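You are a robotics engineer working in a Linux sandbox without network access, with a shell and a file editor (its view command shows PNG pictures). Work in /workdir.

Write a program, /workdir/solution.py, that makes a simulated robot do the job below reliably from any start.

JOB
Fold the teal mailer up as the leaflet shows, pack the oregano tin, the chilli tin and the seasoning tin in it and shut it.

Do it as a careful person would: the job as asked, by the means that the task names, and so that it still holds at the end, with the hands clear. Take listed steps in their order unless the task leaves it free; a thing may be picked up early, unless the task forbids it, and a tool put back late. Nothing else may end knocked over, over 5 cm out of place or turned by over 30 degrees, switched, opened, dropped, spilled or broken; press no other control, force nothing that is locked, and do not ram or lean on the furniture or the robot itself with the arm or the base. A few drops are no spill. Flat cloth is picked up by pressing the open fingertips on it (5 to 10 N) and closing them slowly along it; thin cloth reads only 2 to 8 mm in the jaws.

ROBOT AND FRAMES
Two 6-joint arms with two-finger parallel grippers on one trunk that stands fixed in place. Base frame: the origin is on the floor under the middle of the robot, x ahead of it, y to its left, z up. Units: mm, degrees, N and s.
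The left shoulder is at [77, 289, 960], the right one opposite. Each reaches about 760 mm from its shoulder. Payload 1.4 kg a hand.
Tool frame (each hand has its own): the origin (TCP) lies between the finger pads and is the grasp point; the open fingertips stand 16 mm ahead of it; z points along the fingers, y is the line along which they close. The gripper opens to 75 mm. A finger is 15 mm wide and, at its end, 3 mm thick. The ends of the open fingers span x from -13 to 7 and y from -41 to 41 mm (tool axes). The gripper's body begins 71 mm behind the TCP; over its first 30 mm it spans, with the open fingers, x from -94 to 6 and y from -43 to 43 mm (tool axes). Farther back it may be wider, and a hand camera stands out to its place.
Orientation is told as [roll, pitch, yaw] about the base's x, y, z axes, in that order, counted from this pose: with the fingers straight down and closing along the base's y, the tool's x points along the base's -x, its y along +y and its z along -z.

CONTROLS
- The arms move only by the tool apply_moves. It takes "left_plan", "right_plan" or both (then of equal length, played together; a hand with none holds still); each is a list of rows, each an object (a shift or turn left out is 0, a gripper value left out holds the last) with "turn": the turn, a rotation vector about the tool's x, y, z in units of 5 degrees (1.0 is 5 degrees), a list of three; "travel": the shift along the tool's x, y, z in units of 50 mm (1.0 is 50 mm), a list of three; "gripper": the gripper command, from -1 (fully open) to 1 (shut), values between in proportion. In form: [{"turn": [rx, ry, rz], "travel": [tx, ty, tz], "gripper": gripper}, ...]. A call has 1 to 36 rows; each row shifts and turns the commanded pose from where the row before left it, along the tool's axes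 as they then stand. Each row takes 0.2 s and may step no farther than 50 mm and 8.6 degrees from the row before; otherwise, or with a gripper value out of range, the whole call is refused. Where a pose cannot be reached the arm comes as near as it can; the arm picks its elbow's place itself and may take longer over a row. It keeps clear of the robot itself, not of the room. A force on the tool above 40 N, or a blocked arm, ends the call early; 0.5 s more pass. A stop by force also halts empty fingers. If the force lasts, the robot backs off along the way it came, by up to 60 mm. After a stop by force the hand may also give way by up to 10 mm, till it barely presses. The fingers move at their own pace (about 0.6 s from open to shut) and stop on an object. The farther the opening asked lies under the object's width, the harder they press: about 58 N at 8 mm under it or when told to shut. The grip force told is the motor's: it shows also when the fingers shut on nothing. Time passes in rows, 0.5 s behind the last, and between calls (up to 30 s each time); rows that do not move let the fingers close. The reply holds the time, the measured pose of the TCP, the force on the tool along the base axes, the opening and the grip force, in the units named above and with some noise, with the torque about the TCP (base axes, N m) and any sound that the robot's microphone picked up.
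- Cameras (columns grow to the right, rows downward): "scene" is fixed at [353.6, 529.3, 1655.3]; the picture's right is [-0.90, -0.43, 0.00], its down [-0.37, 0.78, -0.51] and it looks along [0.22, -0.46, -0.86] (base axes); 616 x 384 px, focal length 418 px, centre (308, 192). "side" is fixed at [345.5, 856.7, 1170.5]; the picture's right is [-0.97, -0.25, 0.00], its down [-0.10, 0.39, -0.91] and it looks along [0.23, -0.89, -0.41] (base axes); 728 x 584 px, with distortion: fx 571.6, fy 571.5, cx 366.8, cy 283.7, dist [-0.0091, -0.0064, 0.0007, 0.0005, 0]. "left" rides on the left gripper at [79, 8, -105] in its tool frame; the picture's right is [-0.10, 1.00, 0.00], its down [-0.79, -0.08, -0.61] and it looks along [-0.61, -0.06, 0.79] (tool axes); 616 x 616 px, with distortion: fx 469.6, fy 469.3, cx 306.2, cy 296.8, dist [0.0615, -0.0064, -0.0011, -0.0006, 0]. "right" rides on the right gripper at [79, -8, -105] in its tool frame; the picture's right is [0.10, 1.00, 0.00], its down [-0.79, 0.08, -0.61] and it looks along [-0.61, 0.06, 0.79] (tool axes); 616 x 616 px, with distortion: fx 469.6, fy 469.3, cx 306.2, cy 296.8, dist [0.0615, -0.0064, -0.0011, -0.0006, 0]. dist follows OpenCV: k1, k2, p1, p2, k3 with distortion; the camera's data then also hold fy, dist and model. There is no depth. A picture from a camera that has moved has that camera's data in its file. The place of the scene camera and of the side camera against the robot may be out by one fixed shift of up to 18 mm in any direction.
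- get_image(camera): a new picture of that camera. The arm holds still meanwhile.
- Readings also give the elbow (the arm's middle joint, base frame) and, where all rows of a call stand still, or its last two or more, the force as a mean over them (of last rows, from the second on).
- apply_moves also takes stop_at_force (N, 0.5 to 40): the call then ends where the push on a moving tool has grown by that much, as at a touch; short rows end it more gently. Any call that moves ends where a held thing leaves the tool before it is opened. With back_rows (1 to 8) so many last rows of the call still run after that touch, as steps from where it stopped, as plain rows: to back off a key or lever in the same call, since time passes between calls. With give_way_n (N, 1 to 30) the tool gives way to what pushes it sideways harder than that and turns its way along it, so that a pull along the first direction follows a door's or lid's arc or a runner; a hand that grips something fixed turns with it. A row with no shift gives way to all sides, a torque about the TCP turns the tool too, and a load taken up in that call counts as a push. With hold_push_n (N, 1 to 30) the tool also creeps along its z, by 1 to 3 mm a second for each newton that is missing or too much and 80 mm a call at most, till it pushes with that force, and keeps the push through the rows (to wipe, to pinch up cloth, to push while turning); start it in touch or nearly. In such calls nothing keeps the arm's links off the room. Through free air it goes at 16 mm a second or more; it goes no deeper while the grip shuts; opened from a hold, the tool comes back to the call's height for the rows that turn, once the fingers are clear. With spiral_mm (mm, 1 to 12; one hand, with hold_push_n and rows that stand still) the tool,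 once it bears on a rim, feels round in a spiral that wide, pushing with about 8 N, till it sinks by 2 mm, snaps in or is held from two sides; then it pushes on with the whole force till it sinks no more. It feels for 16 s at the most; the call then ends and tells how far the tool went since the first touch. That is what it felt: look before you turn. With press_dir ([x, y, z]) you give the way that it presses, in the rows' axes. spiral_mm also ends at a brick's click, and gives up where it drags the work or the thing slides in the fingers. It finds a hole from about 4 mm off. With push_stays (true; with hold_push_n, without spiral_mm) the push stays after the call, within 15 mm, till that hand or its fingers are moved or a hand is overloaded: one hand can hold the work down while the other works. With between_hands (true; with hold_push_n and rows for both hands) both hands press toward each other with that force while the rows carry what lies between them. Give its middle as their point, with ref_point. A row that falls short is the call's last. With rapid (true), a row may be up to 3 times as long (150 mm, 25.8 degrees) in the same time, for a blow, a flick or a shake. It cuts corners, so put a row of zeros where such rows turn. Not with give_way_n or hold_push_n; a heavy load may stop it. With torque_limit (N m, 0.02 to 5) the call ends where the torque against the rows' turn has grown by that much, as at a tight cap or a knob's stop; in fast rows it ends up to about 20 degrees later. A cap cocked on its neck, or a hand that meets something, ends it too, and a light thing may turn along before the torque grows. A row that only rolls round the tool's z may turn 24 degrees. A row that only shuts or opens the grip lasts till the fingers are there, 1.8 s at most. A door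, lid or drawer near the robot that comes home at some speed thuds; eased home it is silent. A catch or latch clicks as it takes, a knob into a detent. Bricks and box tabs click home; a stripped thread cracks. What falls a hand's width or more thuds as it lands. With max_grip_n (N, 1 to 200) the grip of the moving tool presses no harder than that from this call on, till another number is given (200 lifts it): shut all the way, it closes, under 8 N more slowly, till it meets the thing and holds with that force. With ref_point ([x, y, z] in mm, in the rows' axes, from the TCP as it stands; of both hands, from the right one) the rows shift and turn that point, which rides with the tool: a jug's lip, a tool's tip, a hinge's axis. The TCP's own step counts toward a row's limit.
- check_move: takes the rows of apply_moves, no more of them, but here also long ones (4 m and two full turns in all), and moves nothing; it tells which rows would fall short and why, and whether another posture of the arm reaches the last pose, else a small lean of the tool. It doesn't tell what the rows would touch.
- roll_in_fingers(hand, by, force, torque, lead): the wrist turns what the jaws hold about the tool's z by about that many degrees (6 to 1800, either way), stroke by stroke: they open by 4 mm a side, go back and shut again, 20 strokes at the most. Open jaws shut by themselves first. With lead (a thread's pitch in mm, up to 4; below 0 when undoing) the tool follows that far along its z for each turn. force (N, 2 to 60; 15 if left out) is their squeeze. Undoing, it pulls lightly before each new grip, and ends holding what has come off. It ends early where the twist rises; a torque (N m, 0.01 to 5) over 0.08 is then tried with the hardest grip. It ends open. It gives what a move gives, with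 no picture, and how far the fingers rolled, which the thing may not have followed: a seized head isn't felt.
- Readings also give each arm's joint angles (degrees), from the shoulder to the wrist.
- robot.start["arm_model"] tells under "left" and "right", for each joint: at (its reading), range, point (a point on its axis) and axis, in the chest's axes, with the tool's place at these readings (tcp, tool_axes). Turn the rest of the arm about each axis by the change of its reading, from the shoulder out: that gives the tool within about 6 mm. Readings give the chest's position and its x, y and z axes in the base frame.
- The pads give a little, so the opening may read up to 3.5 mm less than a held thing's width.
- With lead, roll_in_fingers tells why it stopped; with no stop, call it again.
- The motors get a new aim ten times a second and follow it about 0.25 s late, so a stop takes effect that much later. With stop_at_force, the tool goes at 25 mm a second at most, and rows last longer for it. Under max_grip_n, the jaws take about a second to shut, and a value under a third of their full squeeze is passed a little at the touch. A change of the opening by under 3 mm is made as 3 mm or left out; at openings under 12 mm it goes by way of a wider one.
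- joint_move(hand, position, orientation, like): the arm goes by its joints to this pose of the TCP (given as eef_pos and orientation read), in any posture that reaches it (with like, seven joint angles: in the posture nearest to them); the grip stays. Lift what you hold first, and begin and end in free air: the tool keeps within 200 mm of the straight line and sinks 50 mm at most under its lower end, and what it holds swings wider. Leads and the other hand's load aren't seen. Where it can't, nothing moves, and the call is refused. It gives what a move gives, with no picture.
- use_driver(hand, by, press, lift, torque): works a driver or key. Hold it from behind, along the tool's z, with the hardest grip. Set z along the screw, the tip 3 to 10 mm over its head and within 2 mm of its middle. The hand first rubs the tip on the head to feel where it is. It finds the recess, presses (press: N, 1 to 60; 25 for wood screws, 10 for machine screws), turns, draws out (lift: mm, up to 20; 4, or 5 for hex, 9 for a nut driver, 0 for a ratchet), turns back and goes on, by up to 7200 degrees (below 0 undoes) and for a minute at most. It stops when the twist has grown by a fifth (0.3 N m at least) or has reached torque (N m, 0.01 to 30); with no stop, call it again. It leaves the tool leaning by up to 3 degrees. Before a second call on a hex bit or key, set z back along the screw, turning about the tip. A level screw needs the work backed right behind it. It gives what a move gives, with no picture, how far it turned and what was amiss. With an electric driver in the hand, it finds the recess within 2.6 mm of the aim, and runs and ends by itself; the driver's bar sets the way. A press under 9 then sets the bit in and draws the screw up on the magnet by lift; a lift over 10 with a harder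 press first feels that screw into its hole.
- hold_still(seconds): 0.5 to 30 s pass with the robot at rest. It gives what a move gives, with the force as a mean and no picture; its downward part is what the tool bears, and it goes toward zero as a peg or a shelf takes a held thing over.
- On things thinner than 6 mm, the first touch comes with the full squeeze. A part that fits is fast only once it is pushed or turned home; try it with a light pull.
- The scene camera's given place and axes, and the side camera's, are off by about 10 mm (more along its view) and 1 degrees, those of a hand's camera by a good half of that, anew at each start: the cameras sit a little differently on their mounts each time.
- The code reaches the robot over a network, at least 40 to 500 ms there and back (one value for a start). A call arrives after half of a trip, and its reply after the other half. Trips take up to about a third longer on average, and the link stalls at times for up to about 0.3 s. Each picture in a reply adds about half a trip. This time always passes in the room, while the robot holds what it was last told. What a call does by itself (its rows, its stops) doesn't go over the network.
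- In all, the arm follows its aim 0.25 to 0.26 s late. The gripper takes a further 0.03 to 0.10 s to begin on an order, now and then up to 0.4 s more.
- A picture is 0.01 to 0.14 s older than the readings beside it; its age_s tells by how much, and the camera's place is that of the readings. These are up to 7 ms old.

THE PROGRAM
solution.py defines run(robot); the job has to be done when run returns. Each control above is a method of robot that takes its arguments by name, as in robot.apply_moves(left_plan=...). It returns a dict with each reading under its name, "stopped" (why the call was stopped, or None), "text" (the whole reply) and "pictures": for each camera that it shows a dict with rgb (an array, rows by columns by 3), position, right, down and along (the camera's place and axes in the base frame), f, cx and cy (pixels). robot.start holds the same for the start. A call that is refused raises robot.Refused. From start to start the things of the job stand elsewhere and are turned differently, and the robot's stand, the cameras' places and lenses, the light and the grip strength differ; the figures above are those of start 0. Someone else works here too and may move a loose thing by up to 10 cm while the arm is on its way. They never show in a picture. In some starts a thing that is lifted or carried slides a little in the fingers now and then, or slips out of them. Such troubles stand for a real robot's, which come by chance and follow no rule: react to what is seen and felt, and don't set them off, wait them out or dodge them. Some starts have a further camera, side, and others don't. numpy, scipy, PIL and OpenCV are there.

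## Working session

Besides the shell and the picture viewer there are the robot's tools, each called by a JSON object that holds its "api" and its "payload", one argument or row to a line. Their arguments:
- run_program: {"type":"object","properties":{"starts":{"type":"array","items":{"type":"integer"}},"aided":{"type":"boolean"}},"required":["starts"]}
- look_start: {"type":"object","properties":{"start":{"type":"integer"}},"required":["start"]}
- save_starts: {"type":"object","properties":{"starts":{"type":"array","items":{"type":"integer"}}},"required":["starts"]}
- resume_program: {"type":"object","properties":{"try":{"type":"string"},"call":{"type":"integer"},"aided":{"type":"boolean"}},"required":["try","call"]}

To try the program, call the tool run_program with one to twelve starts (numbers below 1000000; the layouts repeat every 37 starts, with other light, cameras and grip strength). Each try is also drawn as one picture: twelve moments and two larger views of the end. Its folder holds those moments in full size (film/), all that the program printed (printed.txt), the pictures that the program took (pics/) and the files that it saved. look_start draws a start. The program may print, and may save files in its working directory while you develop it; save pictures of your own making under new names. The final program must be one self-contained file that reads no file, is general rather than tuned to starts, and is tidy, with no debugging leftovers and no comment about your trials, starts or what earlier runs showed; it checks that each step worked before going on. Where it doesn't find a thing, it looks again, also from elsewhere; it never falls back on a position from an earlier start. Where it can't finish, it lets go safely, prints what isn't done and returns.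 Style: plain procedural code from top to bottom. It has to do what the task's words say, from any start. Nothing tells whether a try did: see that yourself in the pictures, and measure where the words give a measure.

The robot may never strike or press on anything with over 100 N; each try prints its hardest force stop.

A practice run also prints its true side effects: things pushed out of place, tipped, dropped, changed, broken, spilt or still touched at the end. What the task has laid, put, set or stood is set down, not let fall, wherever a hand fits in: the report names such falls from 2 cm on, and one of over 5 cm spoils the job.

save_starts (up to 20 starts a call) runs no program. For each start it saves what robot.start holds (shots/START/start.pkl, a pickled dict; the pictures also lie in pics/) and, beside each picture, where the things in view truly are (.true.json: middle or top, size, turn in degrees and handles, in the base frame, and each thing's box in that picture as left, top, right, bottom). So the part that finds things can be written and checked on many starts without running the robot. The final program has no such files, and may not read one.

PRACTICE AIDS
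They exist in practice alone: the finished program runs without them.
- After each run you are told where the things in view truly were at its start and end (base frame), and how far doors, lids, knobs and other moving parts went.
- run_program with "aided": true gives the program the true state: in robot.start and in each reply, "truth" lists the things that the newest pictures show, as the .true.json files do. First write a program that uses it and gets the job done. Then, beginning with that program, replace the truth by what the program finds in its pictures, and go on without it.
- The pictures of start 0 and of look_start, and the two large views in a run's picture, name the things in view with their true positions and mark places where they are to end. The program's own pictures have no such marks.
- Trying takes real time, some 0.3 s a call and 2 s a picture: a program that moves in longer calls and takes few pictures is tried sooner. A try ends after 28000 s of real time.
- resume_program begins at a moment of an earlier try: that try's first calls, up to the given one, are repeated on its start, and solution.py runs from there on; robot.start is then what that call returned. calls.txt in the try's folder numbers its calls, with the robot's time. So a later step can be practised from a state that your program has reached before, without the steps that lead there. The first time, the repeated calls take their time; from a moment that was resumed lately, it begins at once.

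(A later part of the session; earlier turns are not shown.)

```bash
cd /workdir; cat src/c_motion.py src/d_place.py
```

```text
# ---------------------------------------------------------------- moving

# Points of a hand, in the tool's frame: camera, gripper body and wrist.
HAND_POINTS = np.array([[104, -20, -105], [104, 20, -105], [79, 0, -85], [79, 0, -125], [-94, -45, -62], [-94, 45, -62],
                        [6, -58, -71], [6, 58, -71], [-80, 0, -170], [-8, 0, -170], [-44, 40, -170], [-44, -40, -170]], float)


def mailer_frame(place=None):
    x, y, yaw = S['place'] if place is None else place
    return A(x, y, TABLE), Rz(yaw)


def in_room(point, axes, at=TIP, place=None):
    """The TCP pose that puts the tool's point 'at' on a point of the mailer's frame."""
    origin, F = mailer_frame(place)
    return origin + F @ (np.array(point, float) - axes @ at), F @ axes


def tip_now(hand, at=TIP, force=(0, 0, 0)):
    """Where a point of the tool is now while it pushes with a force, and the tool's axes, in the mailer's frame."""
    origin, F = mailer_frame()
    p, R = bearing(hand, *true_pose(hand, *reading(hand)), -F @ force, at, False)
    return F.T @ (p + R @ at - origin), F.T @ R


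def margin(hand, p, R):
    """How much room a TCP pose leaves to the arm's limits, the robot's body and the table; below 0 it is not to be had."""
    points = p[..., None, :] + HAND_POINTS @ np.swapaxes(R, -1, -2)
    body = np.maximum(points[..., 0] - 168, 800 - points[..., 2]) / 2
    return np.minimum(inverse(hand, p, R)[1], np.minimum(body, (points[..., 2] - TABLE - 5) * 2).min(-1))


def move(plans, step=25., swing=6., **options):
    """Plays lists of (position, axes, grip[, rows]) in the room's frame, one list a hand, all in step."""
    rows, aims = {h: [] for h in plans}, {h: [] for h in plans}
    last = {h: S['aim'][h] for h in plans}
    for k in range(max(map(len, plans.values()))):
        goals = {h: plan[min(k, len(plan) - 1)] for h, plan in plans.items()}
        ends = {h: reading_for(h, *goal[:2]) for h, goal in goals.items()}
        count = max(max(np.linalg.norm(ends[h][0] - last[h][0]) / step, np.linalg.norm(turn_of(last[h][1].T @ ends[h][1])) / swing,
                        *goals[h][3:], 1) for h in plans)
        count = int(np.ceil(count - 1e-6))
        for h in plans:
            p, R = last[h]
            shift, spin = (ends[h][0] - p) / count, turn_of(R.T @ ends[h][1]) / count
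            for _ in range(count):
                rows[h].append({'travel': (R.T @ shift / 50).tolist(), 'turn': (spin / 5).tolist()})
                if goals[h][2] is not None:
                    rows[h][-1]['gripper'] = float(goals[h][2])
                p, R = p + shift, R @ turn(spin)
                aims[h].append((p, R))
            last[h] = ends[h]
    total = len(rows[next(iter(plans))])
    size = int(np.ceil(total / np.ceil(total / 36)))
    for first in range(0, total, size):
        reply = S['reply'] = S['robot'].apply_moves(**{h + '_plan': rows[h][first:first + size] for h in plans}, **options)
        S['heard'] += reply['text']
        short = [h for h in plans if reply['stopped'] or h + ' hand out of reach' in reply['text']]
        for h in plans:
            S['aim'][h] = reading(h) if h in short else aims[h][min(first + size, total) - 1]
        if short:
            return False
    return True


def bearing(hand, p, R, force, at=TIP, motors=True):
    """The pose to aim at so that the soft arm, held up at p and R, pushes with a force at a point of the tool."""
    q = inverse(hand, p, R)[0]
    p0, R0, points, axes = forward(hand, q)
    give = S['error'][hand][12:18].clip(0) + motors * np.degrees(1 / STIFFNESS)
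    p1, R1 = forward(hand, q + np.cross(axes, (p0 + R0 @ at - points) / 1000) @ force * give)[:2]
    return p + p1 - p0, R1 @ R0.T @ R


def step_to(point, axes, grip=None, rows=1, force=(0, 0, 0), at=TIP):
    """A waypoint in the mailer's frame: where the tool's point 'at' goes, and the force it is to push with there."""
    return {'point': np.array(point, float), 'axes': axes, 'grip': grip, 'rows': rows, 'force': np.array(force, float), 'at': at}


def sweep(plans, **options):
    """Moves the hands through their waypoints, in step."""
    F = mailer_frame()[1]
    return move({h: [(*bearing(h, *in_room(w['point'], w['axes'], w['at']), F @ w['force'], w['at']), w['grip'], w['rows'])
                     for w in plan] for h, plan in plans.items()}, **options)


def hover(hand, point, axes, grip=SHUT, at=TIP):
    return fly(hand, *in_room(point, axes, at), grip)


def by_joints(hand, start, end, count=6):
    """Poses on the way from one pose to another with the tip on a straight line and the wrist's joints turning evenly."""
    (p0, R0), (p1, R1) = start, end
    q0, q1 = inverse(hand, p0, R0)[0], inverse(hand, p1, R1)[0]
    return [(p0 + (p1 - p0) * k / count, forward(hand, q0 + (q1 - q0) * k / count)[1]) for k in range(1, count)] + [end]


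def fly(hand, p, R, grip=None):
    """Goes straight to a pose through free air, once more from where the hand reads if it did not get there."""
    for _ in range(3):
        start = true_pose(hand, *S['aim'][hand])
        count = int(max(np.linalg.norm(p - start[0]) / 40, np.linalg.norm(turn_of(start[1].T @ R)) / 7)) + 1
        move({hand: [(*pose, grip) for pose in by_joints(hand, start, (p, R), count)]}, step=48., swing=8.3)
        S['aim'][hand], aim = reading(hand), S['aim'][hand]
        there, axes = true_pose(hand, *reading(hand))
        if np.linalg.norm(there - p) < 6 and np.linalg.norm(turn_of(axes.T @ R)) < 3:
            S['aim'][hand] = aim
            return True
    return False


def park(hand, grip=None):
    """Takes a hand out of the way, to its own side."""
    s = SIDE[hand]
    return fly(hand, A(300, 40 + 440 * s, TABLE + 200), tool_axes(lean(X, 15), -X), grip)


# ---------------------------------------------------------------- looking

def snap(camera):
    """A new view: the picture, where its camera truly is, and how far that may be off."""
    pic = colours(dict(S['robot'].get_image(camera=camera)['pictures'][camera]))
    if camera not in HANDS:
        return (pic, *S['fixed'].get(camera, (*camera_pose(pic), (15., 1.5))))
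    eye, axes = camera_pose(pic)
    pic['mount'] = S['mount'][camera]
    R = axes @ pic['mount'][1].T
    pic['reading'] = eye - R @ pic['mount'][0], R
    return (pic, *mounted(pic, true_pose(camera, *pic['reading']), S['error'][camera]), (1., .25))


def mounted(pic, pose, error):
    """The pose of a hand's camera when the TCP has this pose."""
    p, R = pose
    return p + R @ (pic['mount'][0] + error[24:27]), R @ turn(error[27:30]) @ pic['mount'][1]


def fingertip_pixel(pics, error):
    """Where the end of the shut fingers stands out against the card, or None."""
    u, v = np.int32(pixels(pics[0], tip_in_camera(pics[0], error)))
    finger = np.mean([~pic['card'][v - 25:v + 30, u - 30:u + 31] for pic in pics], 0) > .7
    rows = np.flatnonzero(finger.sum(1) >= 4)
    if len(pics) < 5 or not len(rows) or not 3 < rows[0] < 45:
        return None
    return A(u - 30 + np.nonzero(finger[rows[0] + 1:rows[0] + 5])[1].mean(), v - 25 + rows[0] - .5)


def tip_in_camera(pic, error):
    eye, axes = mounted(pic, (np.zeros(3), np.eye(3)), error)
    return (A(4.8, 0, 15.5) - eye) @ axes


def solve_arm(hand, shots):
    """The arm's errors that best explain where its camera was found in pictures of the blank, and what is left over."""
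    pics = [pic for pic, _ in shots]
    postures = [posture(hand, *pic['reading']) for pic in pics]
    weights = [np.linalg.inv(np.linalg.cholesky(fit['cov'][3:, 3:] + np.diag([.5] * 3 + [.1] * 3) ** 2)) for _, fit in shots]
    tip = fingertip_pixel(pics, S['error'][hand])

    def residuals(error):
        parts = []
        for (pic, fit), (q, torques), weight in zip(shots, postures, weights):
            eye, axes = mounted(pic, erring_pose(hand, q, torques, error), error)
            parts.append(weight @ np.r_[fit['cameras'][0][0] - eye, turn_of(fit['cameras'][0][1] @ axes.T)])
        if tip is not None:
            parts.append(pixels(pics[0], tip_in_camera(pics[0], error)) - tip)
        return np.r_[np.concatenate(parts), (error - ERROR_MEAN) / ERROR_SIZE]

    result = least_squares(residuals, S['error'][hand], x_scale=ERROR_SIZE, loss='soft_l1', f_scale=2., max_nfev=8)
    return result.x, np.sqrt((result.fun[:6 * len(shots)].reshape(-1, 6) ** 2).mean(1))


def camera_from_blank(view, spread):
    """Fits a camera's pose to the flat blank at its known place; None if the picture does not bear that out."""
    pic, eye, axes, _ = view
    best = fit_mailer([(pic, eye, axes, spread)], S['place'], {}, slack=(.01, .01), reaches=(30, 20, 12, 7, 4, 3))
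    if best['good'] < .75 * best['seen']:
        _, x, y, yaw = match_blank([view], S['place'][:2], 70, S['place'][2] + np.arange(-10, 11, 2), 4.)
        back = Rz(S['place'][2] - yaw)
        moved = (pic, mailer_frame()[0] + back @ (eye - A(x, y, TABLE)), back @ axes, spread)
        best = max(best, fit_mailer([moved], S['place'], {}, slack=(.01, .01), reaches=(20, 12, 7, 4, 3, 3)), key=lambda f: f['score'])
    return best if best['good'] > max(60, .7 * best['seen']) else None


def calibration_poses(hand, count):
    """Poses over the blank, as unlike each other as the arm allows, from which the camera sees much of its rim."""
    random = np.random.default_rng(0)
    origin, F = mailer_frame()
    toward = unit((origin - shoulder(hand)) * (1, 1, 0))
    pool = []
    for _ in range(2500):
        p = origin + A(*random.uniform(-170, 170, 2), random.uniform(65, 170))
        R = tool_axes(lean(Rz(random.uniform(-180, 180)) @ X, random.uniform(0, 45)), Rz(random.uniform(-110, 110)) @ -toward)
        eye, sight = p + R @ (79, 0, -105), R @ (-.45, 0, .89)
        spot = F.T @ (eye + sight * (TABLE - eye[2]) / min(sight[2], -.01) - origin)
        points = p + HAND_POINTS @ R.T
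        if sight[2] < -.6 and abs(spot[0]) < 150 and -70 < spot[1] < 200 and points[:, 0].max() < origin[0] + 190 \
                and points[:, 2].min() > TABLE + 60 and margin(hand, p, R) > 12:
            pool.append((p, R, inverse(hand, p, R)[0] * (2, 2, 1.5, 1, 1.3, .7)))
    if len(pool) < count:
        raise GiveUp('the %s hand cannot look at the blank' % hand)
    chosen = [max(pool, key=lambda c: c[0][2] - 150 * (c[1] @ (-.45, 0, .89))[2])]
    while len(chosen) < count:
        chosen.append(max(pool, key=lambda c: min(np.linalg.norm(c[2] - d[2]) for d in chosen)))
    tour = [chosen.pop(0)]
    while chosen:
        tour.append(chosen.pop(int(np.argmin([np.linalg.norm(c[2] - tour[-1][2]) for c in chosen]))))
    return [pose[:2] for pose in tour]


def calibrate(hand, count=12):
    """Learns how the arm and its camera are off by looking at the flat blank from many sides."""
    shots = []
    for pose in calibration_poses(hand, count):
        fly(hand, *pose, SHUT)
        view = snap(hand)
        fit = camera_from_blank(view, (25., 5.) if len(shots) < 3 else (12., 4.))
        if fit:
            shots.append((view[0], fit))
            S['error'][hand], misfit = solve_arm(hand, shots)
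            LOG('cal', hand, fit['good'], fit['seen'], misfit.round(1))
        else:
            LOG('cal', hand, 'no fit')
    return len(shots) >= .7 * count and (misfit > 2.5).sum() <= 1


def begin(robot):
    S.clear()
    S.update(robot=robot, reply=robot.start, heard='', fixed={}, angles={}, error={h: ERROR_MEAN.copy() for h in HANDS},
             aim={h: reading(h, robot.start) for h in HANDS}, mount={})
    for hand in HANDS:
        if hand in robot.start.get('pictures', {}):
            (p, R), (eye, axes) = reading(hand), camera_pose(robot.start['pictures'][hand])
            S['mount'][hand] = R.T @ (eye - p), R.T @ axes


def look(cameras, free={}, guesses=({},), slack=(8., 3.)):
    """Takes new pictures and corrects the mailer's place and the free creases by them, starting from each guess."""
    views = [snap(camera) for camera in cameras]
    fit = max((fit_mailer(views, S['place'], {**S['angles'], **guess}, free, slack) for guess in guesses), key=lambda f: f['score'])
    SEEN(views, fit)
    if fit['good'] > max(25, .5 * fit['seen']):
        S['place'], S['angles'] = fit['place'], fit['angles']
        return fit
    return None


def hand_points(p, R):
    """Points of a hand and its wrist, for TCP poses."""
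    return p[..., None, :] + np.r_[HAND_POINTS, [TIP, (-20, 0, -30), (-44, 0, -120), (-44, 0, -230)]] @ np.swapaxes(R, -1, -2)


def survey(hand, target, sight, distance=340., grip=SHUT):
    """Brings a hand's camera to look at a point of the mailer's frame, as nearly along a direction as the arms allow."""
    random, (origin, F) = np.random.default_rng(0), mailer_frame()
    sights = unit(F @ unit(sight) + random.normal(0, .22, (3000, 3)))
    R = tool_axes(sights, random.normal(size=(3000, 3))) @ Ry(24)
    p = origin + F @ target - distance * sights - R @ (79, 0, -105)
    points, others = hand_points(p, R), hand_points(*true_pose(OTHER[hand], *reading(OTHER[hand])))
    clear = np.minimum(np.linalg.norm(points[:, :, None] - others, axis=-1).min((1, 2)) - 85, S['far'] - points[..., 0].max(1))
    clear = np.minimum(clear, np.linalg.norm(points[:, :, None] - origin - card_points(S['angles'], 8) @ F.T, axis=-1).min((1, 2)) - 45)
    turning = abs(inverse(hand, p, R)[0] - inverse(hand, *reading(hand))[0]).max(1)
    best = np.argmax(np.minimum(np.minimum(margin(hand, p, R), clear), 10) + 25 * sights @ F @ unit(sight) - .015 * turning)
    fly(hand, p[best], R[best], grip)


def opening(width):
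    """The gripper's command for an opening."""
    return 1 - width / 37.5


def fingertip(axes, width, toward):
    """The end of the finger that lies farther toward a direction, in the tool's frame."""
    return TIP + A(0, (width / 2 + 1) * np.sign(axes[:, 1] @ toward), 0)


def hold(hand, x, y, axes, force=16):
    """Presses the mailer on the table with the shut fingertips."""
    hover(hand, (x, y, 60), axes)
    sweep({hand: [step_to((x, y, 10), axes), step_to((x, y, 2), axes, rows=2), step_to((x, y, 2), axes, rows=4, force=-force * Z)]})
    S['holder'] = hand, A(x, y, 2), axes, force


def braced(hand, plan, **options):
    """Moves one hand through its waypoints while the hand that holds the mailer pushes back against it."""
    def against(w):
        _, point, axes, press = S['holder']
        return step_to(point, axes, force=-.7 * w['force'] * (1, 1, 0) - press * Z)

    return sweep({hand: plan, OTHER[hand]: [w.get('other') or against(w) for w in plan]}, **options)


def let_go(height=90):
    """Lifts the hand that holds the mailer."""
    hand, point, axes, _ = S.pop('holder')
    sweep({hand: [step_to(point + 4 * Z, axes, rows=4), step_to(point + height * Z, axes)]})


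# ---------------------------------------------------------------- moving the mailer about

CELL = 5.
GRID = A(500, 80), 600


def room_at(xy):
    """How far points of the table are from anything that stands on it."""
    index = np.int32(np.clip(np.round((xy[..., :2] - GRID[0] + GRID[1]) / CELL), 0, len(S['room']) - 1))
    return S['room'][index[..., 1], index[..., 0]]


def placed(places, points):
    """Where points of the mailer's frame lie on the table for each of many places."""
    c, s = cos(places[..., 2:]), sin(places[..., 2:])
    return np.stack([places[..., :1] + c * points[..., 0] - s * points[..., 1], places[..., 1:2] + s * points[..., 0] + c * points[..., 1]], -1)


def card_points(angles, every=3):
    """Points along the rims of all panels, in the mailer's frame."""
    return np.concatenate([EDGES[name][0][::every] @ R.T + t for name, (R, t) in panel_poses(angles).items()])


def room_for(places, points):
    """How much room the mailer has at each of many places, to other things and to the table's edge."""
    return np.minimum(room_at(placed(places, points)).min(-1), places[..., 0] - S['edge'] - 60)


def reach(hand, places, plan):
    """The least room to its limits that a hand has along waypoints, for each of many places of the mailer."""
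    c, s, zero = cos(places[:, 2]), sin(places[:, 2]), np.zeros(len(places))
    F = np.stack([c, -s, zero, s, c, zero, zero, zero, zero + 1], -1).reshape(-1, 3, 3)
    least = np.inf
    for w in plan:
        p, R = np.c_[places[:, :2], zero + TABLE] + F @ (w['point'] - w['axes'] @ w['at']), F @ w['axes']
        points = p[:, None] + np.r_[HAND_POINTS, [w['at']]] @ np.swapaxes(R, 1, 2)
        room = np.where(points[..., 2] < TABLE + 35, room_at(points), S['far'] - points[..., 0]).min(-1)
        least = np.minimum(least, np.minimum(margin(hand, p, R), room))
    return least


def apart(places, goal):
    return np.hypot(*(places[..., :2] - goal[:2]).T).T + 2.2 * abs(wrap(places[..., 2] - goal[2]))


def pushes():
    """Pushes on the flat blank's rim: the point, its outward normal, and the blank's places on the way, in its own frame."""
    points, normals, cut = (np.concatenate([EDGES[name][k][1::3] for name in PANELS]) for k in range(3))
    outlines = [np.float32(panel[3]) for panel in PANELS.values()]
    outside = lambda p: -max(cv2.pointPolygonTest(outline, tuple(p), True) for outline in outlines)
    centre, radius = A(0, 48), 135.
    found = []
    for point, normal in zip(points[cut, :2], normals[cut, :2]):
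        if outside(point + 24 * normal) > 22 and all(abs(outside(point + 8 * normal + s * normal[::-1] * (1, -1)) - 8) < 1.5 for s in (-9, 9)):
            for slant in (-25, 0, 25):
                force, arm = -Rz(slant)[:2, :2] @ normal, point - centre
                spin = (arm[0] * force[1] - arm[1] * force[0]) / radius ** 2 + 1e-7
                speed = np.linalg.norm(force + spin * A(-arm[1], arm[0]))
                pivot = centre + A(-force[1], force[0]) / spin
                yaws = np.degrees(spin / speed) * np.arange(0, 201, 20.)
                found.append((point, normal, np.array([[*(pivot - Rz(yaw)[:2, :2] @ pivot), yaw] for yaw in yaws])))
    return map(np.array, zip(*found))


def pushing_pose(hand, places, point, normal, side, off=4., height=0.):
    """The TCP poses with the shut fingers' flat side at a point of the rim, leaning along the rim where the reach needs it."""
    level = lambda xy: np.concatenate([xy, 0 * xy[..., :1]], -1)
    tip = level(placed(places, (point + off * normal)[..., None, :])[..., 0, :]) + (TABLE + height) * Z
    out = level(placed(places * (0, 0, 1), normal[..., None, :])[..., 0, :])
    along, arm = np.cross(Z, out), level((tip - shoulder(hand))[..., :2])
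    far = np.clip((np.linalg.norm(arm, axis=-1, keepdims=True) - 420) / 250, 0, .35)
    R = tool_axes(-Z - .12 * out + far * along * (along * unit(arm)).sum(-1, keepdims=True), side * along)
    return tip - R @ TIP, R


def best_push(goal):
    """The first of up to three pushes that bring the flat blank nearest to a place."""
    points, normals, ways = pushes()
    rim = card_points({}, 4)
    least = min(8, room_for(S['place'], rim))
    beam, best = [(S['place'], None, 0.)], (apart(S['place'], goal), None)
    for depth in range(3):
        ends = []
        for place, first, spent in beam:
            places = np.dstack([placed(place, ways[..., :2].reshape(-1, 2)).reshape(*ways.shape[:2], 2), place[2] + ways[..., 2]])
            fine = room_for(places, rim) >= least
            for hand, side in ((h, s) for h in HANDS for s in (1, -1)):
                p, R = pushing_pose(hand, places, points[:, None], normals[:, None], side, 10.)
                able = fine & (room_at(p) > 25) & (p[..., 0] > S['edge'] + 8) & (margin(hand, p, R) > 6)
                costs = np.where(np.minimum.accumulate(able, 1), apart(places, goal), np.inf)
                costs = costs[:, 1:] + spent + 12 + .6 * np.arange(len(ways[0]) - 1)
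                for k in np.argsort(costs, None)[:100]:
                    i, j = np.unravel_index(k, costs.shape)
                    ends.append((costs[i, j], places[i, j + 1], first or (hand, points[i], normals[i], side, places[i, :j + 2]), spent + 12 + .6 * j))
        beam = []
        for cost, place, first, spent in sorted(ends, key=lambda end: end[0]):
            if cost < best[0]:
                best = cost, first
            if np.isfinite(cost) and len(beam) < 14 and all(apart(place, other[0]) > 45 for other in beam):
                beam.append((place, first, spent))
    return best[1]


def push(hand, point, normal, side, way):
    """Pushes the flat blank by its rim with the shut fingertips, which slide lightly on the table."""
    def pose(place, off, height, press=0., drag=0.):
        force = -press * Z - drag * Rz(place[2]) @ A(*normal, 0)
        return (*bearing(hand, *pushing_pose(hand, place, point, normal, side, off, height), force), SHUT)

    fly(hand, *pose(way[0], 12, 50)[:2], SHUT)
    move({hand: [pose(way[0], 12, 8), (*pose(way[0], 12, 0, 2), 3)] + [(*pose(place, 3, 0, 2, 2), 2) for place in way]
          + [(*pose(way[-1], 12, 3), 3), pose(way[-1], 18, 60)]})
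    S['place'] = way[-1]
```

```bash
cd /workdir; cat src/e_fold.py src/f_sides.py
```

```text
# ---------------------------------------------------------------- folding

def on(name, angles, x, y, off=0.):
    """Where a point of a panel is, 'off' above its outer face, when the creases have these angles."""
    R, t = panel_poses({**S['angles'], **angles})[name]
    return R @ A(x, y, off - CARD / 2) + t


def inward(name, angles):
    """The direction in which a panel's inner face looks."""
    return panel_poses({**S['angles'], **angles})[name][0][:, 2]


def bending(goal, count):
    """Even steps from the creases' present angles to those of a goal."""
    return [{crease: S['angles'].get(crease, 0.) * (1 - share) + angle * share for crease, angle in goal.items()}
            for share in np.linspace(0, 1, count + 1)]


def sprung(goal):
    """Guesses of where creases have come to rest that were to be bent to a goal."""
    return [{}] + [{crease: keep * (angle - 12 * np.sign(angle)) for crease, angle in goal.items()} for keep in (.2, .4, .55, .7)]


def prise(hand, name, edge, normal, camera, goal, preload, enough, most=40):
    """Lifts a flap off the table by the friction of a fingertip against its edge, until it keeps a gap."""
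    width = 32
    for attempt in range(7):
        axes = tool_axes(lean(-normal, 10), camera)
        hover(hand, on(name, {}, *edge) + 15 * normal + 45 * Z, axes, opening(width), fingertip(axes, width, normal))
        look([hand], dict.fromkeys(goal, 6.), sprung(goal) if attempt else [{}])
        start = on(name, {}, *edge)
        gap = start[2] = max(start[2], 0)
        LOG('prise', name, attempt, 'gap %.1f' % gap, truth_line())
        if gap > enough:
            return
        rake = 10 if gap < 3 else 22
        axes = tool_axes(lean(-normal, rake), camera)
        at = fingertip(axes, width, normal) - gap * Z
        force = preload * (1 + .15 * attempt) * (1 if gap < 5 else .6)
        plan = [step_to(start + 11 * normal + 8 * Z, axes, at=at), step_to(start + 11 * normal, axes, rows=4, force=-5 * Z, at=at),
                step_to(start + 2 * normal, axes, rows=8, force=-5 * Z - force * normal, at=at)]
        for angles in bending(goal, 8):
            tilt = panel_poses({**S['angles'], **angles})[name][0]
            follow = tool_axes(lean(-normal, min(rake + np.linalg.norm(turn_of(tilt)), most)), camera)
            plan.append(step_to(on(name, angles, *(edge + 2 * normal[:2])), follow, rows=2, force=-force * tilt @ normal, at=at))
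        top = plan[-1]
        braced(hand, plan + [step_to(top['point'], top['axes'], rows=4, at=at), step_to(start * (1, 1, 0) + 15 * normal + top['point'][2] * Z, tool_axes(lean(-normal, 10), camera), at=at)])
    raise GiveUp('the %s does not lift off the table' % name)


def lever_lid(x=-40, slew=35):
    """Goes under the raised tuck flap and swings the lid up on a taut path, which bends the back wall more than the lid."""
    axes = lambda angle: Rz(slew) @ tool_axes(lean(-Y, angle), -X)
    edge, goal = on('tuck', {}, x, 292), {'back': 80, 'lid': 36, 'tuck': 3}
    ahead = Rz(slew) @ -Y
    depth = min(edge[2] - 9, 42)
    tip = edge + depth * (ahead - Z) - 3 * Z
    behind = tip - (depth + 25) * ahead
    hover('left', behind + 50 * Z, axes(42))
    plan = [step_to(behind, axes(50)), step_to(tip, axes(50), rows=3)]
    for share, angles in zip(np.linspace(0, 1, 8), bending(goal, 7)):
        normal, along = inward('tuck', angles), unit(on('tuck', angles, x, 292) - on('tuck', angles, x, 240))
        slope = atan(along[2], along[1])
        point = on('tuck', angles, tip[0], 292 - 1.3 * depth, -3) if slope > 50 else on('tuck', angles, x, 292) + tip - edge
        plan.append(step_to(point, axes(np.interp(slope, (30, 80), (50, 35))), rows=3, force=(1 + share) * (normal + .6 * along)))
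    back = [step_to(w['point'] - 8 * unit(w['force']), w['axes'], rows=2) for w in plan[:3:-1]]
    return plan + back, goal


def swing(hand, path, most):
    """Pushes a flap through waypoints, correcting force and aim by how the fingertip keeps up."""
    extra, shift = 0., np.zeros(3)
    for w in path:
        expected, normal = np.linalg.norm(w['force']), unit(w['force'])
        force = np.clip(expected + extra, 0, most)
        braced(hand, [{**w, 'point': w['point'] + shift, 'force': force * normal}])
        miss = w['point'] - tip_now(hand, w['at'], force * normal)[0]
        extra = force - expected + np.clip(.18 * miss @ normal, -.9, .9)
        shift = np.clip(shift + np.clip(.5 * (miss - miss @ normal * normal), -2.5, 2.5), -9, 9)
        LOG('   aim', w['point'], 'f %.1f lag %.1f' % (force, miss @ normal), miss)


def wall_path(name, x, angles, load=1.):
    """The way of a fingertip on the outer face of the front or back wall."""
    sign, reach = (1, 110) if name == 'back' else (-1, 106)
    return [step_to(np.maximum(on(name, {name: angle}, x, sign * reach, -2), (-999, -999, 4)),
                    tool_axes(lean(-sign * Y, np.interp(angle, (50, 80, 110, 135, 155), (52, 42, 50, 50, 33))), -X), rows=2,
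                    force=load * (2.3 + angle / 21 + .4 * max(angle - 132, 0)) * inward(name, {name: angle})) for angle in angles]


def overfold(hand, name, x, start, end=155, most=24):
    """Folds the front or back wall far over and holds it there, so that it springs back to upright."""
    swing(hand, wall_path(name, x, np.r_[np.arange(start, 128, 11), np.linspace(133, end, 6)]), most)
    S['reply'] = S['robot'].hold_still(seconds=12)
    show('side')
    way = wall_path(name, x, np.linspace(end, 70, 6), 0)
    braced(hand, way + [step_to(way[-1]['point'] * (1, 2.1, .8), way[-1]['axes'])])


def tip_back(hand):
    """Tips the mailer onto its back edge by pressing on the standing lid, until the other hand sees its front in the air."""
    axes, start = tool_axes(lean(Y, 5), -X), dict(S['angles'])
    point = lambda swung: on('tuck', {**start, 'floor': swung}, -35, 268, 5)
    hover(hand, point(-10) + 50 * Z, axes)
    sweep({hand: [step_to(point(-10), axes)]})
    swung = 0
    for more in (21, 6, 6, 6):
        sweep({hand: [step_to(point(angle), axes, rows=2) for angle in np.arange(swung, swung + more + 1, 3)]})
        swung += more
        guesses = [{'floor': tilt, 'back': start['back'] - swung + tilt} for tilt in np.arange(0, swung, 4.)]
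        look([OTHER[hand]], {'floor': 3., 'back': 5., 'lid': 3.}, guesses, (4., 1.5))
        if S['angles'].get('floor', 0) > 7:
            return [step_to(point(angle), axes, rows=2) for angle in np.arange(swung, -11, -5)] + [step_to(point(-10) + 50 * Z, axes)]
    raise GiveUp('the front wall does not come off the table')


# ---------------------------------------------------------------- the ears and the side walls

def gripping_pose(hand, wall):
    """Where and how a hand holds the front wall or the side wall at its own end."""
    s = -SIDE[hand]
    if wall == 'front':
        return A(62 * s, -59, 38), tool_axes(lean(-s * X, 32), s * X)
    return A(95 * s, -18, 40), tool_axes(lean(Y, 36), -Y)


def follow_holder():
    """Takes the mailer's place from where the hand that holds it has got to."""
    hand, point, axes, force = S['holder']
    tip, now = tip_now(hand, force=-force * Z)
    spin, (origin, F) = turn_of(now @ axes.T)[2], mailer_frame()
    S['place'] = np.r_[(origin + F @ (tip - Rz(spin) @ point))[:2], S['place'][2] + spin]


def grip_wall(hand, wall):
    """Takes a standing wall between the fingers; the other hand then lets go of the mailer."""
    point, axes = gripping_pose(hand, wall)
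    top = on('front', {}, point[0], -112, CARD / 2) * (1, 1, 0) + point[2] * Z if wall == 'front' else point
    hover(hand, top + 60 * Z, axes, opening(40))
    sweep({hand: [step_to(top, axes, rows=5), step_to(point, axes, opening(16), rows=4), step_to(point, axes, SHUT, rows=4)]})
    miss = (tip_now(hand)[0] - point) * (1, 1, 0)
    if 'holder' in S:
        drop_wall()
    S['holder'] = hand, point + miss - miss @ axes[:, 1] * axes[:, 1], axes, 0
    S['angles'].update({'front': 90} if wall == 'front' else {})
    follow_holder()


def press_down(force, lift=0.):
    """Presses the held mailer on the table, or lifts it."""
    hand, point, axes, _ = S['holder']
    sweep({hand: [step_to(point + lift * Z, axes, rows=5, force=-force * Z)]})
    S['holder'] = hand, point, axes, force
    if not lift:
        follow_holder()


def carry(place):
    """Slides the held mailer to a new place."""
    hand, point, axes, _ = S['holder']
    press_down(0, 5)
    count = int(apart(S['place'], place) / 25) + 1
    move({hand: [(*in_room(point + 5 * Z, axes, place=way), None, 2) for way in np.linspace(S['place'], place, count + 1)[1:]]})
    S['place'] = np.array(place, float)
    press_down(3)


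def drop_wall():
    """Lets go of the wall that is held."""
    press_down(0)
    hand, point, axes, _ = S.pop('holder')
    sweep({hand: [step_to(point, axes, opening(34), rows=3), step_to(point + 75 * Z, axes)]})


def make_way(hand, plans, later=()):
    """Slides the held mailer to where a hand can best follow one of these plans, and the holder its later one; tells which."""
    holder, point, axes, _ = S['holder']
    grid = np.stack(np.meshgrid(np.arange(260, 581, 20.), np.arange(0, 381, 20.), np.arange(-130, 11, 7.)), -1).reshape(-1, 3)
    places, rim = np.r_[S['place'][None], grid], card_points(S['angles'], 5)
    room = np.minimum(room_for(places, rim[rim[:, 2] < 35]), S['far'] - placed(places, rim)[..., 0].max(-1))
    base = np.minimum(room, reach(holder, places, sum(later, [step_to(point, axes)])))
    scores = [np.minimum(np.minimum(base, reach(hand, places, plan)), 14) - .01 * apart(places, S['place']) for plan in plans]
    which, where = np.unravel_index(np.argmax(scores), (len(plans), len(places)))
    LOG('make_way', hand, which, places[where], '%.1f' % scores[which][where])
    DBG['score'] = scores[which][where], places[where]
    if where:
        carry(places[where])
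    return which


def ear_path(hand, wall, angles, low, load=1.):
    """The way of a fingertip on the outer face of an ear, for a hand that is upright or lies low."""
    s, name = -SIDE[hand], wall + ' ear ' + hand[0].upper()
    slews, y = ((5, 0, -28, -40), 82) if wall == 'back' else ((-38, -35, -15, 3), -82)
    path = []
    for angle in angles:
        axes = Rz(18 * s) @ tool_axes(lean(-s * X, 20), -s * X)
        if low:
            axes = Rz(s * np.interp(angle, (-10, 40, 90, 150), slews)) @ tool_axes(lean(-s * X, 46), -Y)
        normal = inward(name, {wall: 88, name: angle})
        at = TIP + A(5 * np.clip(3 * axes[:, 0] @ normal, -1, 1), 0, 0)
        path.append(step_to(on(name, {wall: 88, name: angle}, 135 * s, y, -1.5), axes, SHUT, 2, load * (.8 + abs(angle) / 60) * normal, at))
    return path


def beside(hand, w, height=0.):
    """A waypoint moved out to the hand's own side, clear of the ears and wings."""
    return {**w, 'point': A(-190 * SIDE[hand], w['point'][1], w['point'][2] + height), 'force': np.zeros(3), 'rows': 1}


def fold_ear(hand, wall, end=150):
    """Folds an ear far in and holds it there, so that it springs back to about square."""
    def plans(low):
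        way_in = ear_path(hand, wall, (-38,), low, 0)
        way_out = ear_path(hand, wall, np.linspace(end, 55, 5), low, 0)
        return ([beside(hand, way_in[0], 70), beside(hand, way_in[0])] + way_in, ear_path(hand, wall, np.linspace(-5, end, 10), low),
                way_out + [beside(hand, way_out[-1]), beside(hand, way_out[-1], 70)])

    way_in, path, way_out = plans(make_way(hand, [sum(plans(low), []) for low in (False, True)]))
    press_down(14)
    hover(hand, way_in[0]['point'], way_in[0]['axes'], SHUT, way_in[0]['at'])
    braced(hand, way_in)
    swing(hand, path, 6)
    S['reply'] = S['robot'].hold_still(seconds=5)
    show('side')
    braced(hand, way_out)
    S['angles'][wall + ' ear ' + hand[0].upper()] = 86


def roll_path(hand, y=-22, shut=False):
    """The way of the fingers that raise a side wall and roll it over: one follows the inner wall, one backs the outer."""
    s, side = -SIDE[hand], hand[0].upper()
    stages = np.array([(10, 4, 52), (25, 12, 52), (38, 20, 50), (51, 27, 48), (64, 34, 46), (77, 42, 44), (88, 52, 40), (90, 70, 32),
                       (90, 88, 23), (90, 105, 15), (90, 122, 9), (90, 138, 4), (90, 153, 1), (90, 167, 0)], float)
    path = []
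    for outer, roll, slope in stages:
        angles = {'outer ' + side: outer, 'top ' + side: roll / 2, 'inner ' + side: roll / 2}
        point, normal = on('inner ' + side, angles, 211 * s, y, -1), inward('inner ' + side, angles)
        width = np.interp(outer, (38, 64), (0, 0 if shut else 60)) if outer < 80 else (103 - s * point[0]) / cos(slope)
        axes = tool_axes(lean(-s * X, slope), -Y)
        force = (1.2 + roll / 45) * normal
        force -= s * X * max(0, 220 + s * np.cross(point - 98 * s * X, force)[1]) / 60 * (roll > 80)
        path.append(step_to(point, axes, opening(width), 2, force, fingertip(axes, width, -s * X)))
    return path


def lift_side(hand):
    """Goes under the side wall while the other hand lifts the mailer, and bends it up far enough to stay off the table."""
    s, path = -SIDE[hand], roll_path(hand)[:3]
    under = [step_to((x * s, -26, z), path[0]['axes'], SHUT, rows) for x, z, rows in ((262, 70, 1), (258, 8, 1), (216, 6, 4))]
    make_way(hand, [under + path])
    hover(hand, under[0]['point'], under[0]['axes'])
    press_down(0, 34)
    sweep({hand: under})
    press_down(12)
    bend_side(hand)


def bend_side(hand):
    s, path = -SIDE[hand], roll_path(hand, shut=True)[:5]
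    swing(hand, path, 6)
    braced(hand, [step_to(w['point'], w['axes'], rows=2) for w in path[:0:-1]] + [step_to((255 * s, -22, 60), path[0]['axes'])])


def right_back_wall(hand):
    """Swings the back wall upright by pushing on a wing of the lid from behind."""
    s, name, start = -SIDE[hand], 'wing ' + hand[0].upper(), S['angles']['back']
    axes = tool_axes(lean(-s * X, 50), -Y)
    w = lambda back, x=124: step_to(on(name, {'back': back}, x * s, 195, -2), axes, SHUT, 2, at=TIP + 5 * X)
    hover(hand, w(start - 14, 175)['point'], axes)
    braced(hand, [w(back) for back in (start - 14, start, 90, 97, 104)]); show('side')
    braced(hand, [w(back) for back in (97, 90, 80, 70)] + [w(70, 180)])


def roll_side(hand):
    """Rolls the raised side wall over the ears and squeezes its tabs home."""
    s, side, path = -SIDE[hand], hand[0].upper(), roll_path(hand)[1:]
    hover(hand, (255 * s, -22, 70), path[0]['axes'])
    braced(hand, [step_to((245 * s, -22, 40), path[0]['axes']), step_to((200 * s, -22, 40), path[0]['axes'], rows=3)])
    swing(hand, path, 7)
    axes = path[-1]['axes']
    for attempt in range(3):
        braced(hand, [step_to((85 * s, -22, 20), axes, opening(38), 3), step_to((85 * s, -22, 7), axes, None, 5, -(5 + 2 * attempt) * Z)])
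        for width in (22, 12, 0):
            braced(hand, [step_to(((101 - max(width, 12) / 2) * s, -22, 8), axes, opening(width), 4)])
        if S['reply'][hand + '_width'] < 12:
            break
    home = 7.5 < S['reply'][hand + '_width'] < 12
    braced(hand, [step_to((95 * s, -22, 8), axes, opening(34), 3), step_to((96 * s, -22, 100), axes)])
    S['angles'].update({'outer ' + side: 90, 'top ' + side: 80, 'inner ' + side: 100})
    return home
```

```bash
cd /workdir; cat src/h_lid.py src/x_debug.py; cat exp/e25.py exp/e26.py
```

```text
# ---------------------------------------------------------------- the lid

def wing_path(hand, angles, load=1.):
    """The way of the fingers that fold a wing: one follows the wing, the other comes to back the lid."""
    s, name = -SIDE[hand], 'wing ' + hand[0].upper()
    tilt = panel_poses(S['angles'])['lid'][0]
    axes = tool_axes(tilt @ A(-s * sin(66), -cos(66), 0), s * X)
    path = []
    for angle in angles:
        width = 60 if angle < 95 else 37 * sin(angle) + np.interp(angle, (95, 125), (16, 4.2))
        normal = inward(name, {name: angle})
        force = load * (2 + angle / 35) * (normal if angle < 95 else -s * X * sin(angle))
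        path.append(step_to(on(name, {name: angle}, 124 * s, 174, -1.5), axes, opening(width), 2, force, fingertip(axes, width, tilt[:, 2])))
    return path


def fold_wing(hand, end=155):
    """Squeezes a bent wing far in and holds it there, so that it springs back to about square."""
    path = wing_path(hand, np.r_[np.arange(55, 130, 14), np.linspace(135, end, 3)])
    way_out = wing_path(hand, np.linspace(end, 60, 6), 0)
    way_out.append(beside(hand, way_out[-1], 30))
    make_way(hand, [path + way_out])
    press_down(12)
    hover(hand, way_out[-1]['point'], path[0]['axes'], path[0]['grip'], path[0]['at'])
    braced(hand, [{**way_out[-2], 'point': way_out[-2]['point'] - 15 * SIDE[hand] * X}])
    swing(hand, path, 8)
    S['reply'] = S['robot'].hold_still(seconds=8)
    show('side')
    braced(hand, way_out)
    S['angles']['wing ' + hand[0].upper()] = 88


def flap_path(hand, name, stages, slant, grip, out=0., load=0.):
    """The way of the fingers that hold a wing or the tuck flap; a stage is the lid's slope and the flap's angle."""
    s, path = -SIDE[hand], []
    for slope, angle in stages:
        angles = {**lid_at(slope), name: angle}
        axes = panel_poses({**S['angles'], **angles})[name][0] @ tool_axes(A(-s * sin(slant), -cos(slant), 0), s * X)
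        point = on(name, angles, *((38 * s, 258) if name == 'tuck' else (108 * s, 184)), CARD / 2) - out * axes[:, 2]
        path.append(step_to(point, axes, grip, 2, -load * min(angle / 30, 1) * inward('lid', angles)))
    return path


def crease_flap(hand, name):
    """Takes a wing or the tuck flap between the fingers and bends it, and leaves the lid about upright."""
    start = S['angles']['back'] + S['angles']['lid'] - 90, S['angles'].get(name, 0)
    bent, drawn, rest = ((-36, 100), (9, 54), (-3, 52)) if name == 'tuck' else ((min(start[0], -12), 100), (-10, 54), (-10, 54))

    def plans(slant):
        way = lambda stages, grip, **more: flap_path(hand, name, stages, slant, grip, **more)
        return (way([start], opening(50), out=55) + way([start], opening(50)),
                way([start, start, *np.linspace(start, bent, 10)], SHUT, load=2 * (name == 'tuck')),
                way([*np.linspace(bent, drawn, 5), drawn, rest], SHUT) + way([rest, rest], opening(40)) + way([rest], None, out=55))

    slants = (28, 44) if name == 'tuck' else (45, 60)
    way_in, path, way_out = plans(slants[make_way(hand, [sum(plans(slant), []) for slant in slants])])
    press_down(12)
    hover(hand, way_in[0]['point'], way_in[0]['axes'], way_in[0]['grip'])
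    braced(hand, way_in + path)
    S['reply'] = S['robot'].hold_still(seconds=3)
    show('side')
    braced(hand, way_out)
    S['angles'].update({**lid_at(rest[0]), name: rest[1]})


def lid_at(slope):
    """The lid's crease when the lid is so far forward of upright."""
    return {'lid': slope + 90 - S['angles']['back']}


def on_lid(hand, slope, reach, force, off=0., axes=None):
    """A waypoint with the fingertips on the lid, so far from its hinge."""
    s, angles = -SIDE[hand], lid_at(slope)
    if axes is None:
        axes = Rz(s * np.interp(slope, (10, 60), (0, -12))) @ tool_axes(lean(-s * X, np.interp(slope, (10, 60), (56, 45))), -Y)
    normal = inward('lid', angles)
    return step_to(on('lid', angles, 32 * s, 122 + reach, -2 - off), axes, SHUT, 2, force * (normal + .3 * sin(2 * slope) * np.cross(normal, X)),
                   TIP + 5 * X * np.clip(3 * axes[:, 0] @ normal, -1, 1))


def closing_path(hand, stages):
    """The way of a fingertip on the tuck flap that brings the lid down, with the other hand bearing on the lid."""
    s, path = -SIDE[hand], []
    for slope, tuck in stages:
        angles, help = {**lid_at(slope), 'tuck': tuck}, np.interp(slope, (12, 45), (0, 7))
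        point = on('tuck', angles, 32 * s, 268, -2)
        arms = [point - on(name, angles, 0, y, CARD / 2) for name, y in (('lid', 122), ('tuck', 236.2))]
        moments = np.interp(angles['lid'] - S['angles']['lid'], (0, 15, 110), (0, 120, 330)) - 32 * help, np.clip(5.5 * (tuck - S['angles']['tuck']), 15, 300)
        force = A(0, *np.linalg.solve([[-arm[2], arm[1]] for arm in arms], moments))
        slew, rake = (np.interp(slope + tuck, (60, 175), ends) for ends in ((32, 85), (30, 47)))
        axes = Rz(-s * slew) @ tool_axes(lean(-s * X, rake), Rz(85 * s) @ -Y)
        path.append({**step_to(point, axes, SHUT, 2, force), 'other': on_lid(OTHER[hand], slope, 32, help) if slope > 12 else None})
    return path


def shut_lid(hand):
    """Brings the lid down with its wings and tuck flap inside the walls, and presses it home."""
    other, slope, tuck = OTHER[hand], S['angles']['back'] + S['angles']['lid'] - 90, S['angles']['tuck']
    first = closing_path(hand, np.linspace((slope, tuck), (4, 98), 5))
    second = closing_path(hand, [(13, 100), (21, 102), (29, 104), (37, 106), (45, 109), (52, 112), (58, 112), (63, 112), (68, 109)])
    above = {**first[0], 'point': first[0]['point'] - 40 * inward('tuck', {}), 'force': np.zeros(3)}
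    behind, last = on_lid(other, 4, 32, 0, 25), second[-1]
    press = lambda slope, force, off=0.: {hand: on_lid(hand, slope, 98, force, off, tool_axes(lean(Y, 30), -Y)), other: on_lid(other, slope, 32, force, off)}
    around = [step_to(last['point'] + A(0, -14, 10), last['axes'], rows=4), press(69, 0, 30)[hand]]
    make_way(hand, [[above] + first + second + around + [press(90, 0)[hand]]], [[behind] + [w['other'] for w in second]])
    press_down(10)
    hover(hand, above['point'], above['axes'])
    swing(hand, first, 12); show('side')
    drop_wall()
    hover(other, behind['point'] + A(-120 * SIDE[other], 20, 70), behind['axes'], SHUT, behind['at'])
    sweep({other: [behind]}); show('side'); save_state('m')
    swing(hand, second[:5], 12); show('side')
    swing(hand, second[5:], 12); show('side'); save_state('n')
    sweep({hand: around, other: [press(71, 13)[other]]}); show('side')
    sweep({h: [press(70, 2 if h == hand else 12)[h]] + [press(*stage)[h] for stage in ((77, 7), (84, 9), (90, 11), (92, 12))] for h in HANDS})
    S['reply'] = S['robot'].hold_still(seconds=12); show('side')
    sweep({h: [{**press(90, 0, 3)[h], 'rows': 4}, press(90, 0, 70)[h]] for h in HANDS})


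import pickle, os, json
np.set_printoptions(precision=1, suppress=True, linewidth=220)
_LOG = open('log.txt', 'w')
DBG = {'n': 0, 'T': {}, 'pic': 0}
def LOG(*a): print(*a, file=_LOG, flush=True)
SHORT = {'front wall': 'front', 'back wall': 'back', 'lid': 'lid', 'tuck flap': 'tuck'}
for _w, _c in (('right', 'R'), ('left', 'L')):
    SHORT.update({_w + ' front ear': 'fe' + _c, _w + ' back ear': 'be' + _c, _w + ' outer wall': 'out' + _c, _w + ' wall top': 'top' + _c,
                  _w + ' inner wall': 'in' + _c, _w + ' lid wing': 'w' + _c, _w + ' wing': 'w' + _c})
def truth_line():
    T = DBG['T']; m = T.get('')
    if m is None: return ''
    return 'M%s y%.0f t%.0f ' % (np.int32(m['centre']), m['yaw'], m['tilt']) + ' '.join('%s%s%.0f' % (n, '=' if t['n'] == DBG['n'] else '~', t['now']) for n, t in sorted(T.items()) if 'now' in t and abs(t['now']) > 1.5)
class Spy:
    def __init__(self, robot):
        self.r = robot; self.start = robot.start; self.Refused = robot.Refused; self.note(robot.start)
    def note(self, r):
        for t in r.get('truth', []):
            n = t['name'].replace('teal mailer', '').strip(); DBG['T'][SHORT.get(n, n)] = dict(t, n=DBG['n'])
    def __getattr__(self, name):
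        def call(**k):
            r = getattr(self.r, name)(**k)
            DBG['n'] += 1; self.note(r)
            if name == 'apply_moves':
                for h in HANDS:
                    p, R = S['aim'][h]
                    for row in k.get(h + '_plan', []): p, R = p + R @ A(*row['travel']) * 50, R @ turn(A(*row['turn']) * 5)
                    DBG.setdefault('rec', []).append((DBG['n'], h, h + '_plan' in k, p, R, {a: b for a, b in r.items() if a.startswith(h)}, r['stopped']))
                pickle.dump(DBG['rec'], open('rec.pkl', 'wb'))
            if name == 'apply_moves' and 'place' in S and not DBG.get('quiet'):
                F = mailer_frame()[1]; out = []; old = S['reply']; S['reply'] = r
                for h in HANDS:
                    if h + '_plan' in k: out.append('%s%s F%s w%.0f' % (h[0].upper(), tip_now(h, DBG.get('at', TIP))[0], (F.T @ A(*r[h + '_force'])).round(0), r[h + '_width']))
                S['reply'] = old
                bad = ' '.join(l for l in r['text'].split('\n') if 'reach' in l or 'stopped' in l or 'sound' in l or 'heard' in l or 'click' in l)
                LOG('#%d t%.0f' % (DBG['n'], r['time']), *out, '|', truth_line(), bad[:200])
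            return r
        return call
def overlay(view, fit=None, k=0, text=''):
    pic, eye, axes, _ = view
    im = np.ascontiguousarray(pic['rgb'][:, :, ::-1]).copy()
    place, angles = (fit['place'], fit['angles']) if fit else (S['place'], S['angles'])
    if fit: eye, axes = fit['cameras'][k]
    o, F = mailer_frame(place)
    e = visible_edges(pic, F.T @ (eye - o), F.T @ axes, angles); off, found, hidden = find_edges(pic, e, 3)
    for uv, of, f, hd in zip(e['uv'], off, found, hidden):
        cv2.circle(im, tuple(np.int32(uv * 16)), 22, (0, 255, 0) if f and abs(of) < 1.5 else (255, 128, 0) if hd else (0, 0, 255), -1, cv2.LINE_AA, 4)
    cv2.putText(im, text, (4, im.shape[0] - 8), 0, .55, (0, 0, 0), 3); cv2.putText(im, text, (4, im.shape[0] - 8), 0, .55, (255, 255, 255), 1)
    return im
def save_state(tag):
    pickle.dump({k: v for k, v in S.items() if k not in ('robot', 'reply')}, open('state_%s.pkl' % tag, 'wb')); LOG('STATE', tag, 'call', DBG['n'])
def load_state(robot, path, n=0):
    DBG['n'] = n; begin(Spy(robot)); S.update(pickle.load(open(path, 'rb')))
    if 'pose' in vars(robot): robot.pose = dict(S['aim']); DBG['follow'] = 1
def show(*cams):
    for c in cams: S['robot'].get_image(camera=c)
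    LOG('#%d pic' % DBG['n'], cams, truth_line())
def SEEN(views, fit):
    for k, v in enumerate(views):
        cv2.imwrite('fit_%03d_%d.jpg' % (DBG['n'], k), overlay(v, fit, k, '#%d %d/%d' % (DBG['n'], fit['good'], fit['seen'])))
    o, F = mailer_frame()
    LOG('#%d look %d/%d moved' % (DBG['n'], fit['good'], fit['seen']), np.r_[(F.T @ A(*(fit['place'] - S['place'])[:2], 0))[:2], fit['place'][2] - S['place'][2]], 'sd', fit['place doubt'],
        ' '.join('%s=%.0f(%.1f)' % (n, fit['angles'][n], d) for n, d in fit['doubt'].items()), '|', truth_line())
def regauge():
    shift = np.mean([S['error'][h][18:20] for h in HANDS], 0)
    for h in HANDS: S['error'][h][18:20] -= shift
    S['place'][:2] -= shift
def refind(cams):
    views = [snap(c) for c in cams]
    _, x, y, yaw = match_blank(views, S['place'][:2], 60, S['place'][2] + np.arange(-30, 31, 2), 4.)
    fit = fit_mailer(views, A(x, y, yaw), S['angles']); SEEN(views, fit); S['place'] = fit['place']
def truth_room(tray, leaflet, edge):
    n = int(2 * GRID[1] / CELL) + 1; free = np.ones((n, n), np.uint8)
    P = lambda xy: np.int32((xy - GRID[0] + GRID[1]) / CELL)
    cv2.fillPoly(free, [P(placed(A(*tray), np.array([[60, 125], [60, -125], [-60, -125], [-60, 125.]])))], 0)
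    free[:, P(A(leaflet, 0))[0]:] = 0; free[:, :P(A(100, 0))[0]] = 0; free[P(A(0, 560))[1]:] = 0
    S['room'] = cv2.distanceTransform(free, cv2.DIST_L2, 5) * CELL; S['edge'] = edge; S['far'] = leaflet
def overview(hand='left'):
    c = placed(S['place'], A(0, 50)[None])[0]
    out = unit(np.r_[c - shoulder(hand)[:2], 0]); R = tool_axes(lean(out, 25), -out)
    fly(hand, np.r_[c, TABLE + 190], R, SHUT); refind([hand])
def truth_angles():
    names = {'fe': 'front ear ', 'be': 'back ear ', 'out': 'outer ', 'top': 'top ', 'in': 'inner ', 'w': 'wing '}
    for n, t in DBG['T'].items():
        if 'now' in t: S['angles'][n if n in PANELS else names[n[:-1]] + n[-1]] = t['now']


def look_lid(hand, free, guesses=({},)):
    survey(hand, A(0, 50, 100), A(.5 * SIDE[hand], .45, -.75))
    lid = S['angles']['lid']
    return look([hand], {'back': 2., 'lid': 8., **free}, [{**g, 'lid': lid + d} for g in guesses for d in (-10, 0, 10)], slack=(4., 1.5))


def run(robot):
    load_state(robot, '/workdir/runs/042_start12/state_a.pkl', 362)
    S['angles'].update(back=89, lid=-24)
    crease_flap('right', 'wing R'); show('side'); save_state('a')
    fold_wing('right'); show('side')
    look_lid('right', {'wing R': 8.}, [{'wing R': a} for a in (70, 90)]); save_state('b')
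    grip_wall('right', 'side'); show('side')
    look_lid('left', {'wing L': 4.})
    crease_flap('left', 'wing L'); show('side')
    fold_wing('left'); show('side')
    look_lid('left', {'wing L': 8., 'tuck': 5.}, [{'wing L': a} for a in (70, 90)]); save_state('c')
    crease_flap('left', 'tuck'); show('side')
    look_lid('left', {'wing L': 4., 'tuck': 8.}); save_state('d')
    if 'pose' in vars(robot):
        shut_lid('left')


def run(robot):
    load_state(robot, '/workdir/runs/043_start12/state_d.pkl', 441)
    S['angles'].update(tuck=57)
    shut_lid('left'); show('side', 'left'); save_state('z')
```

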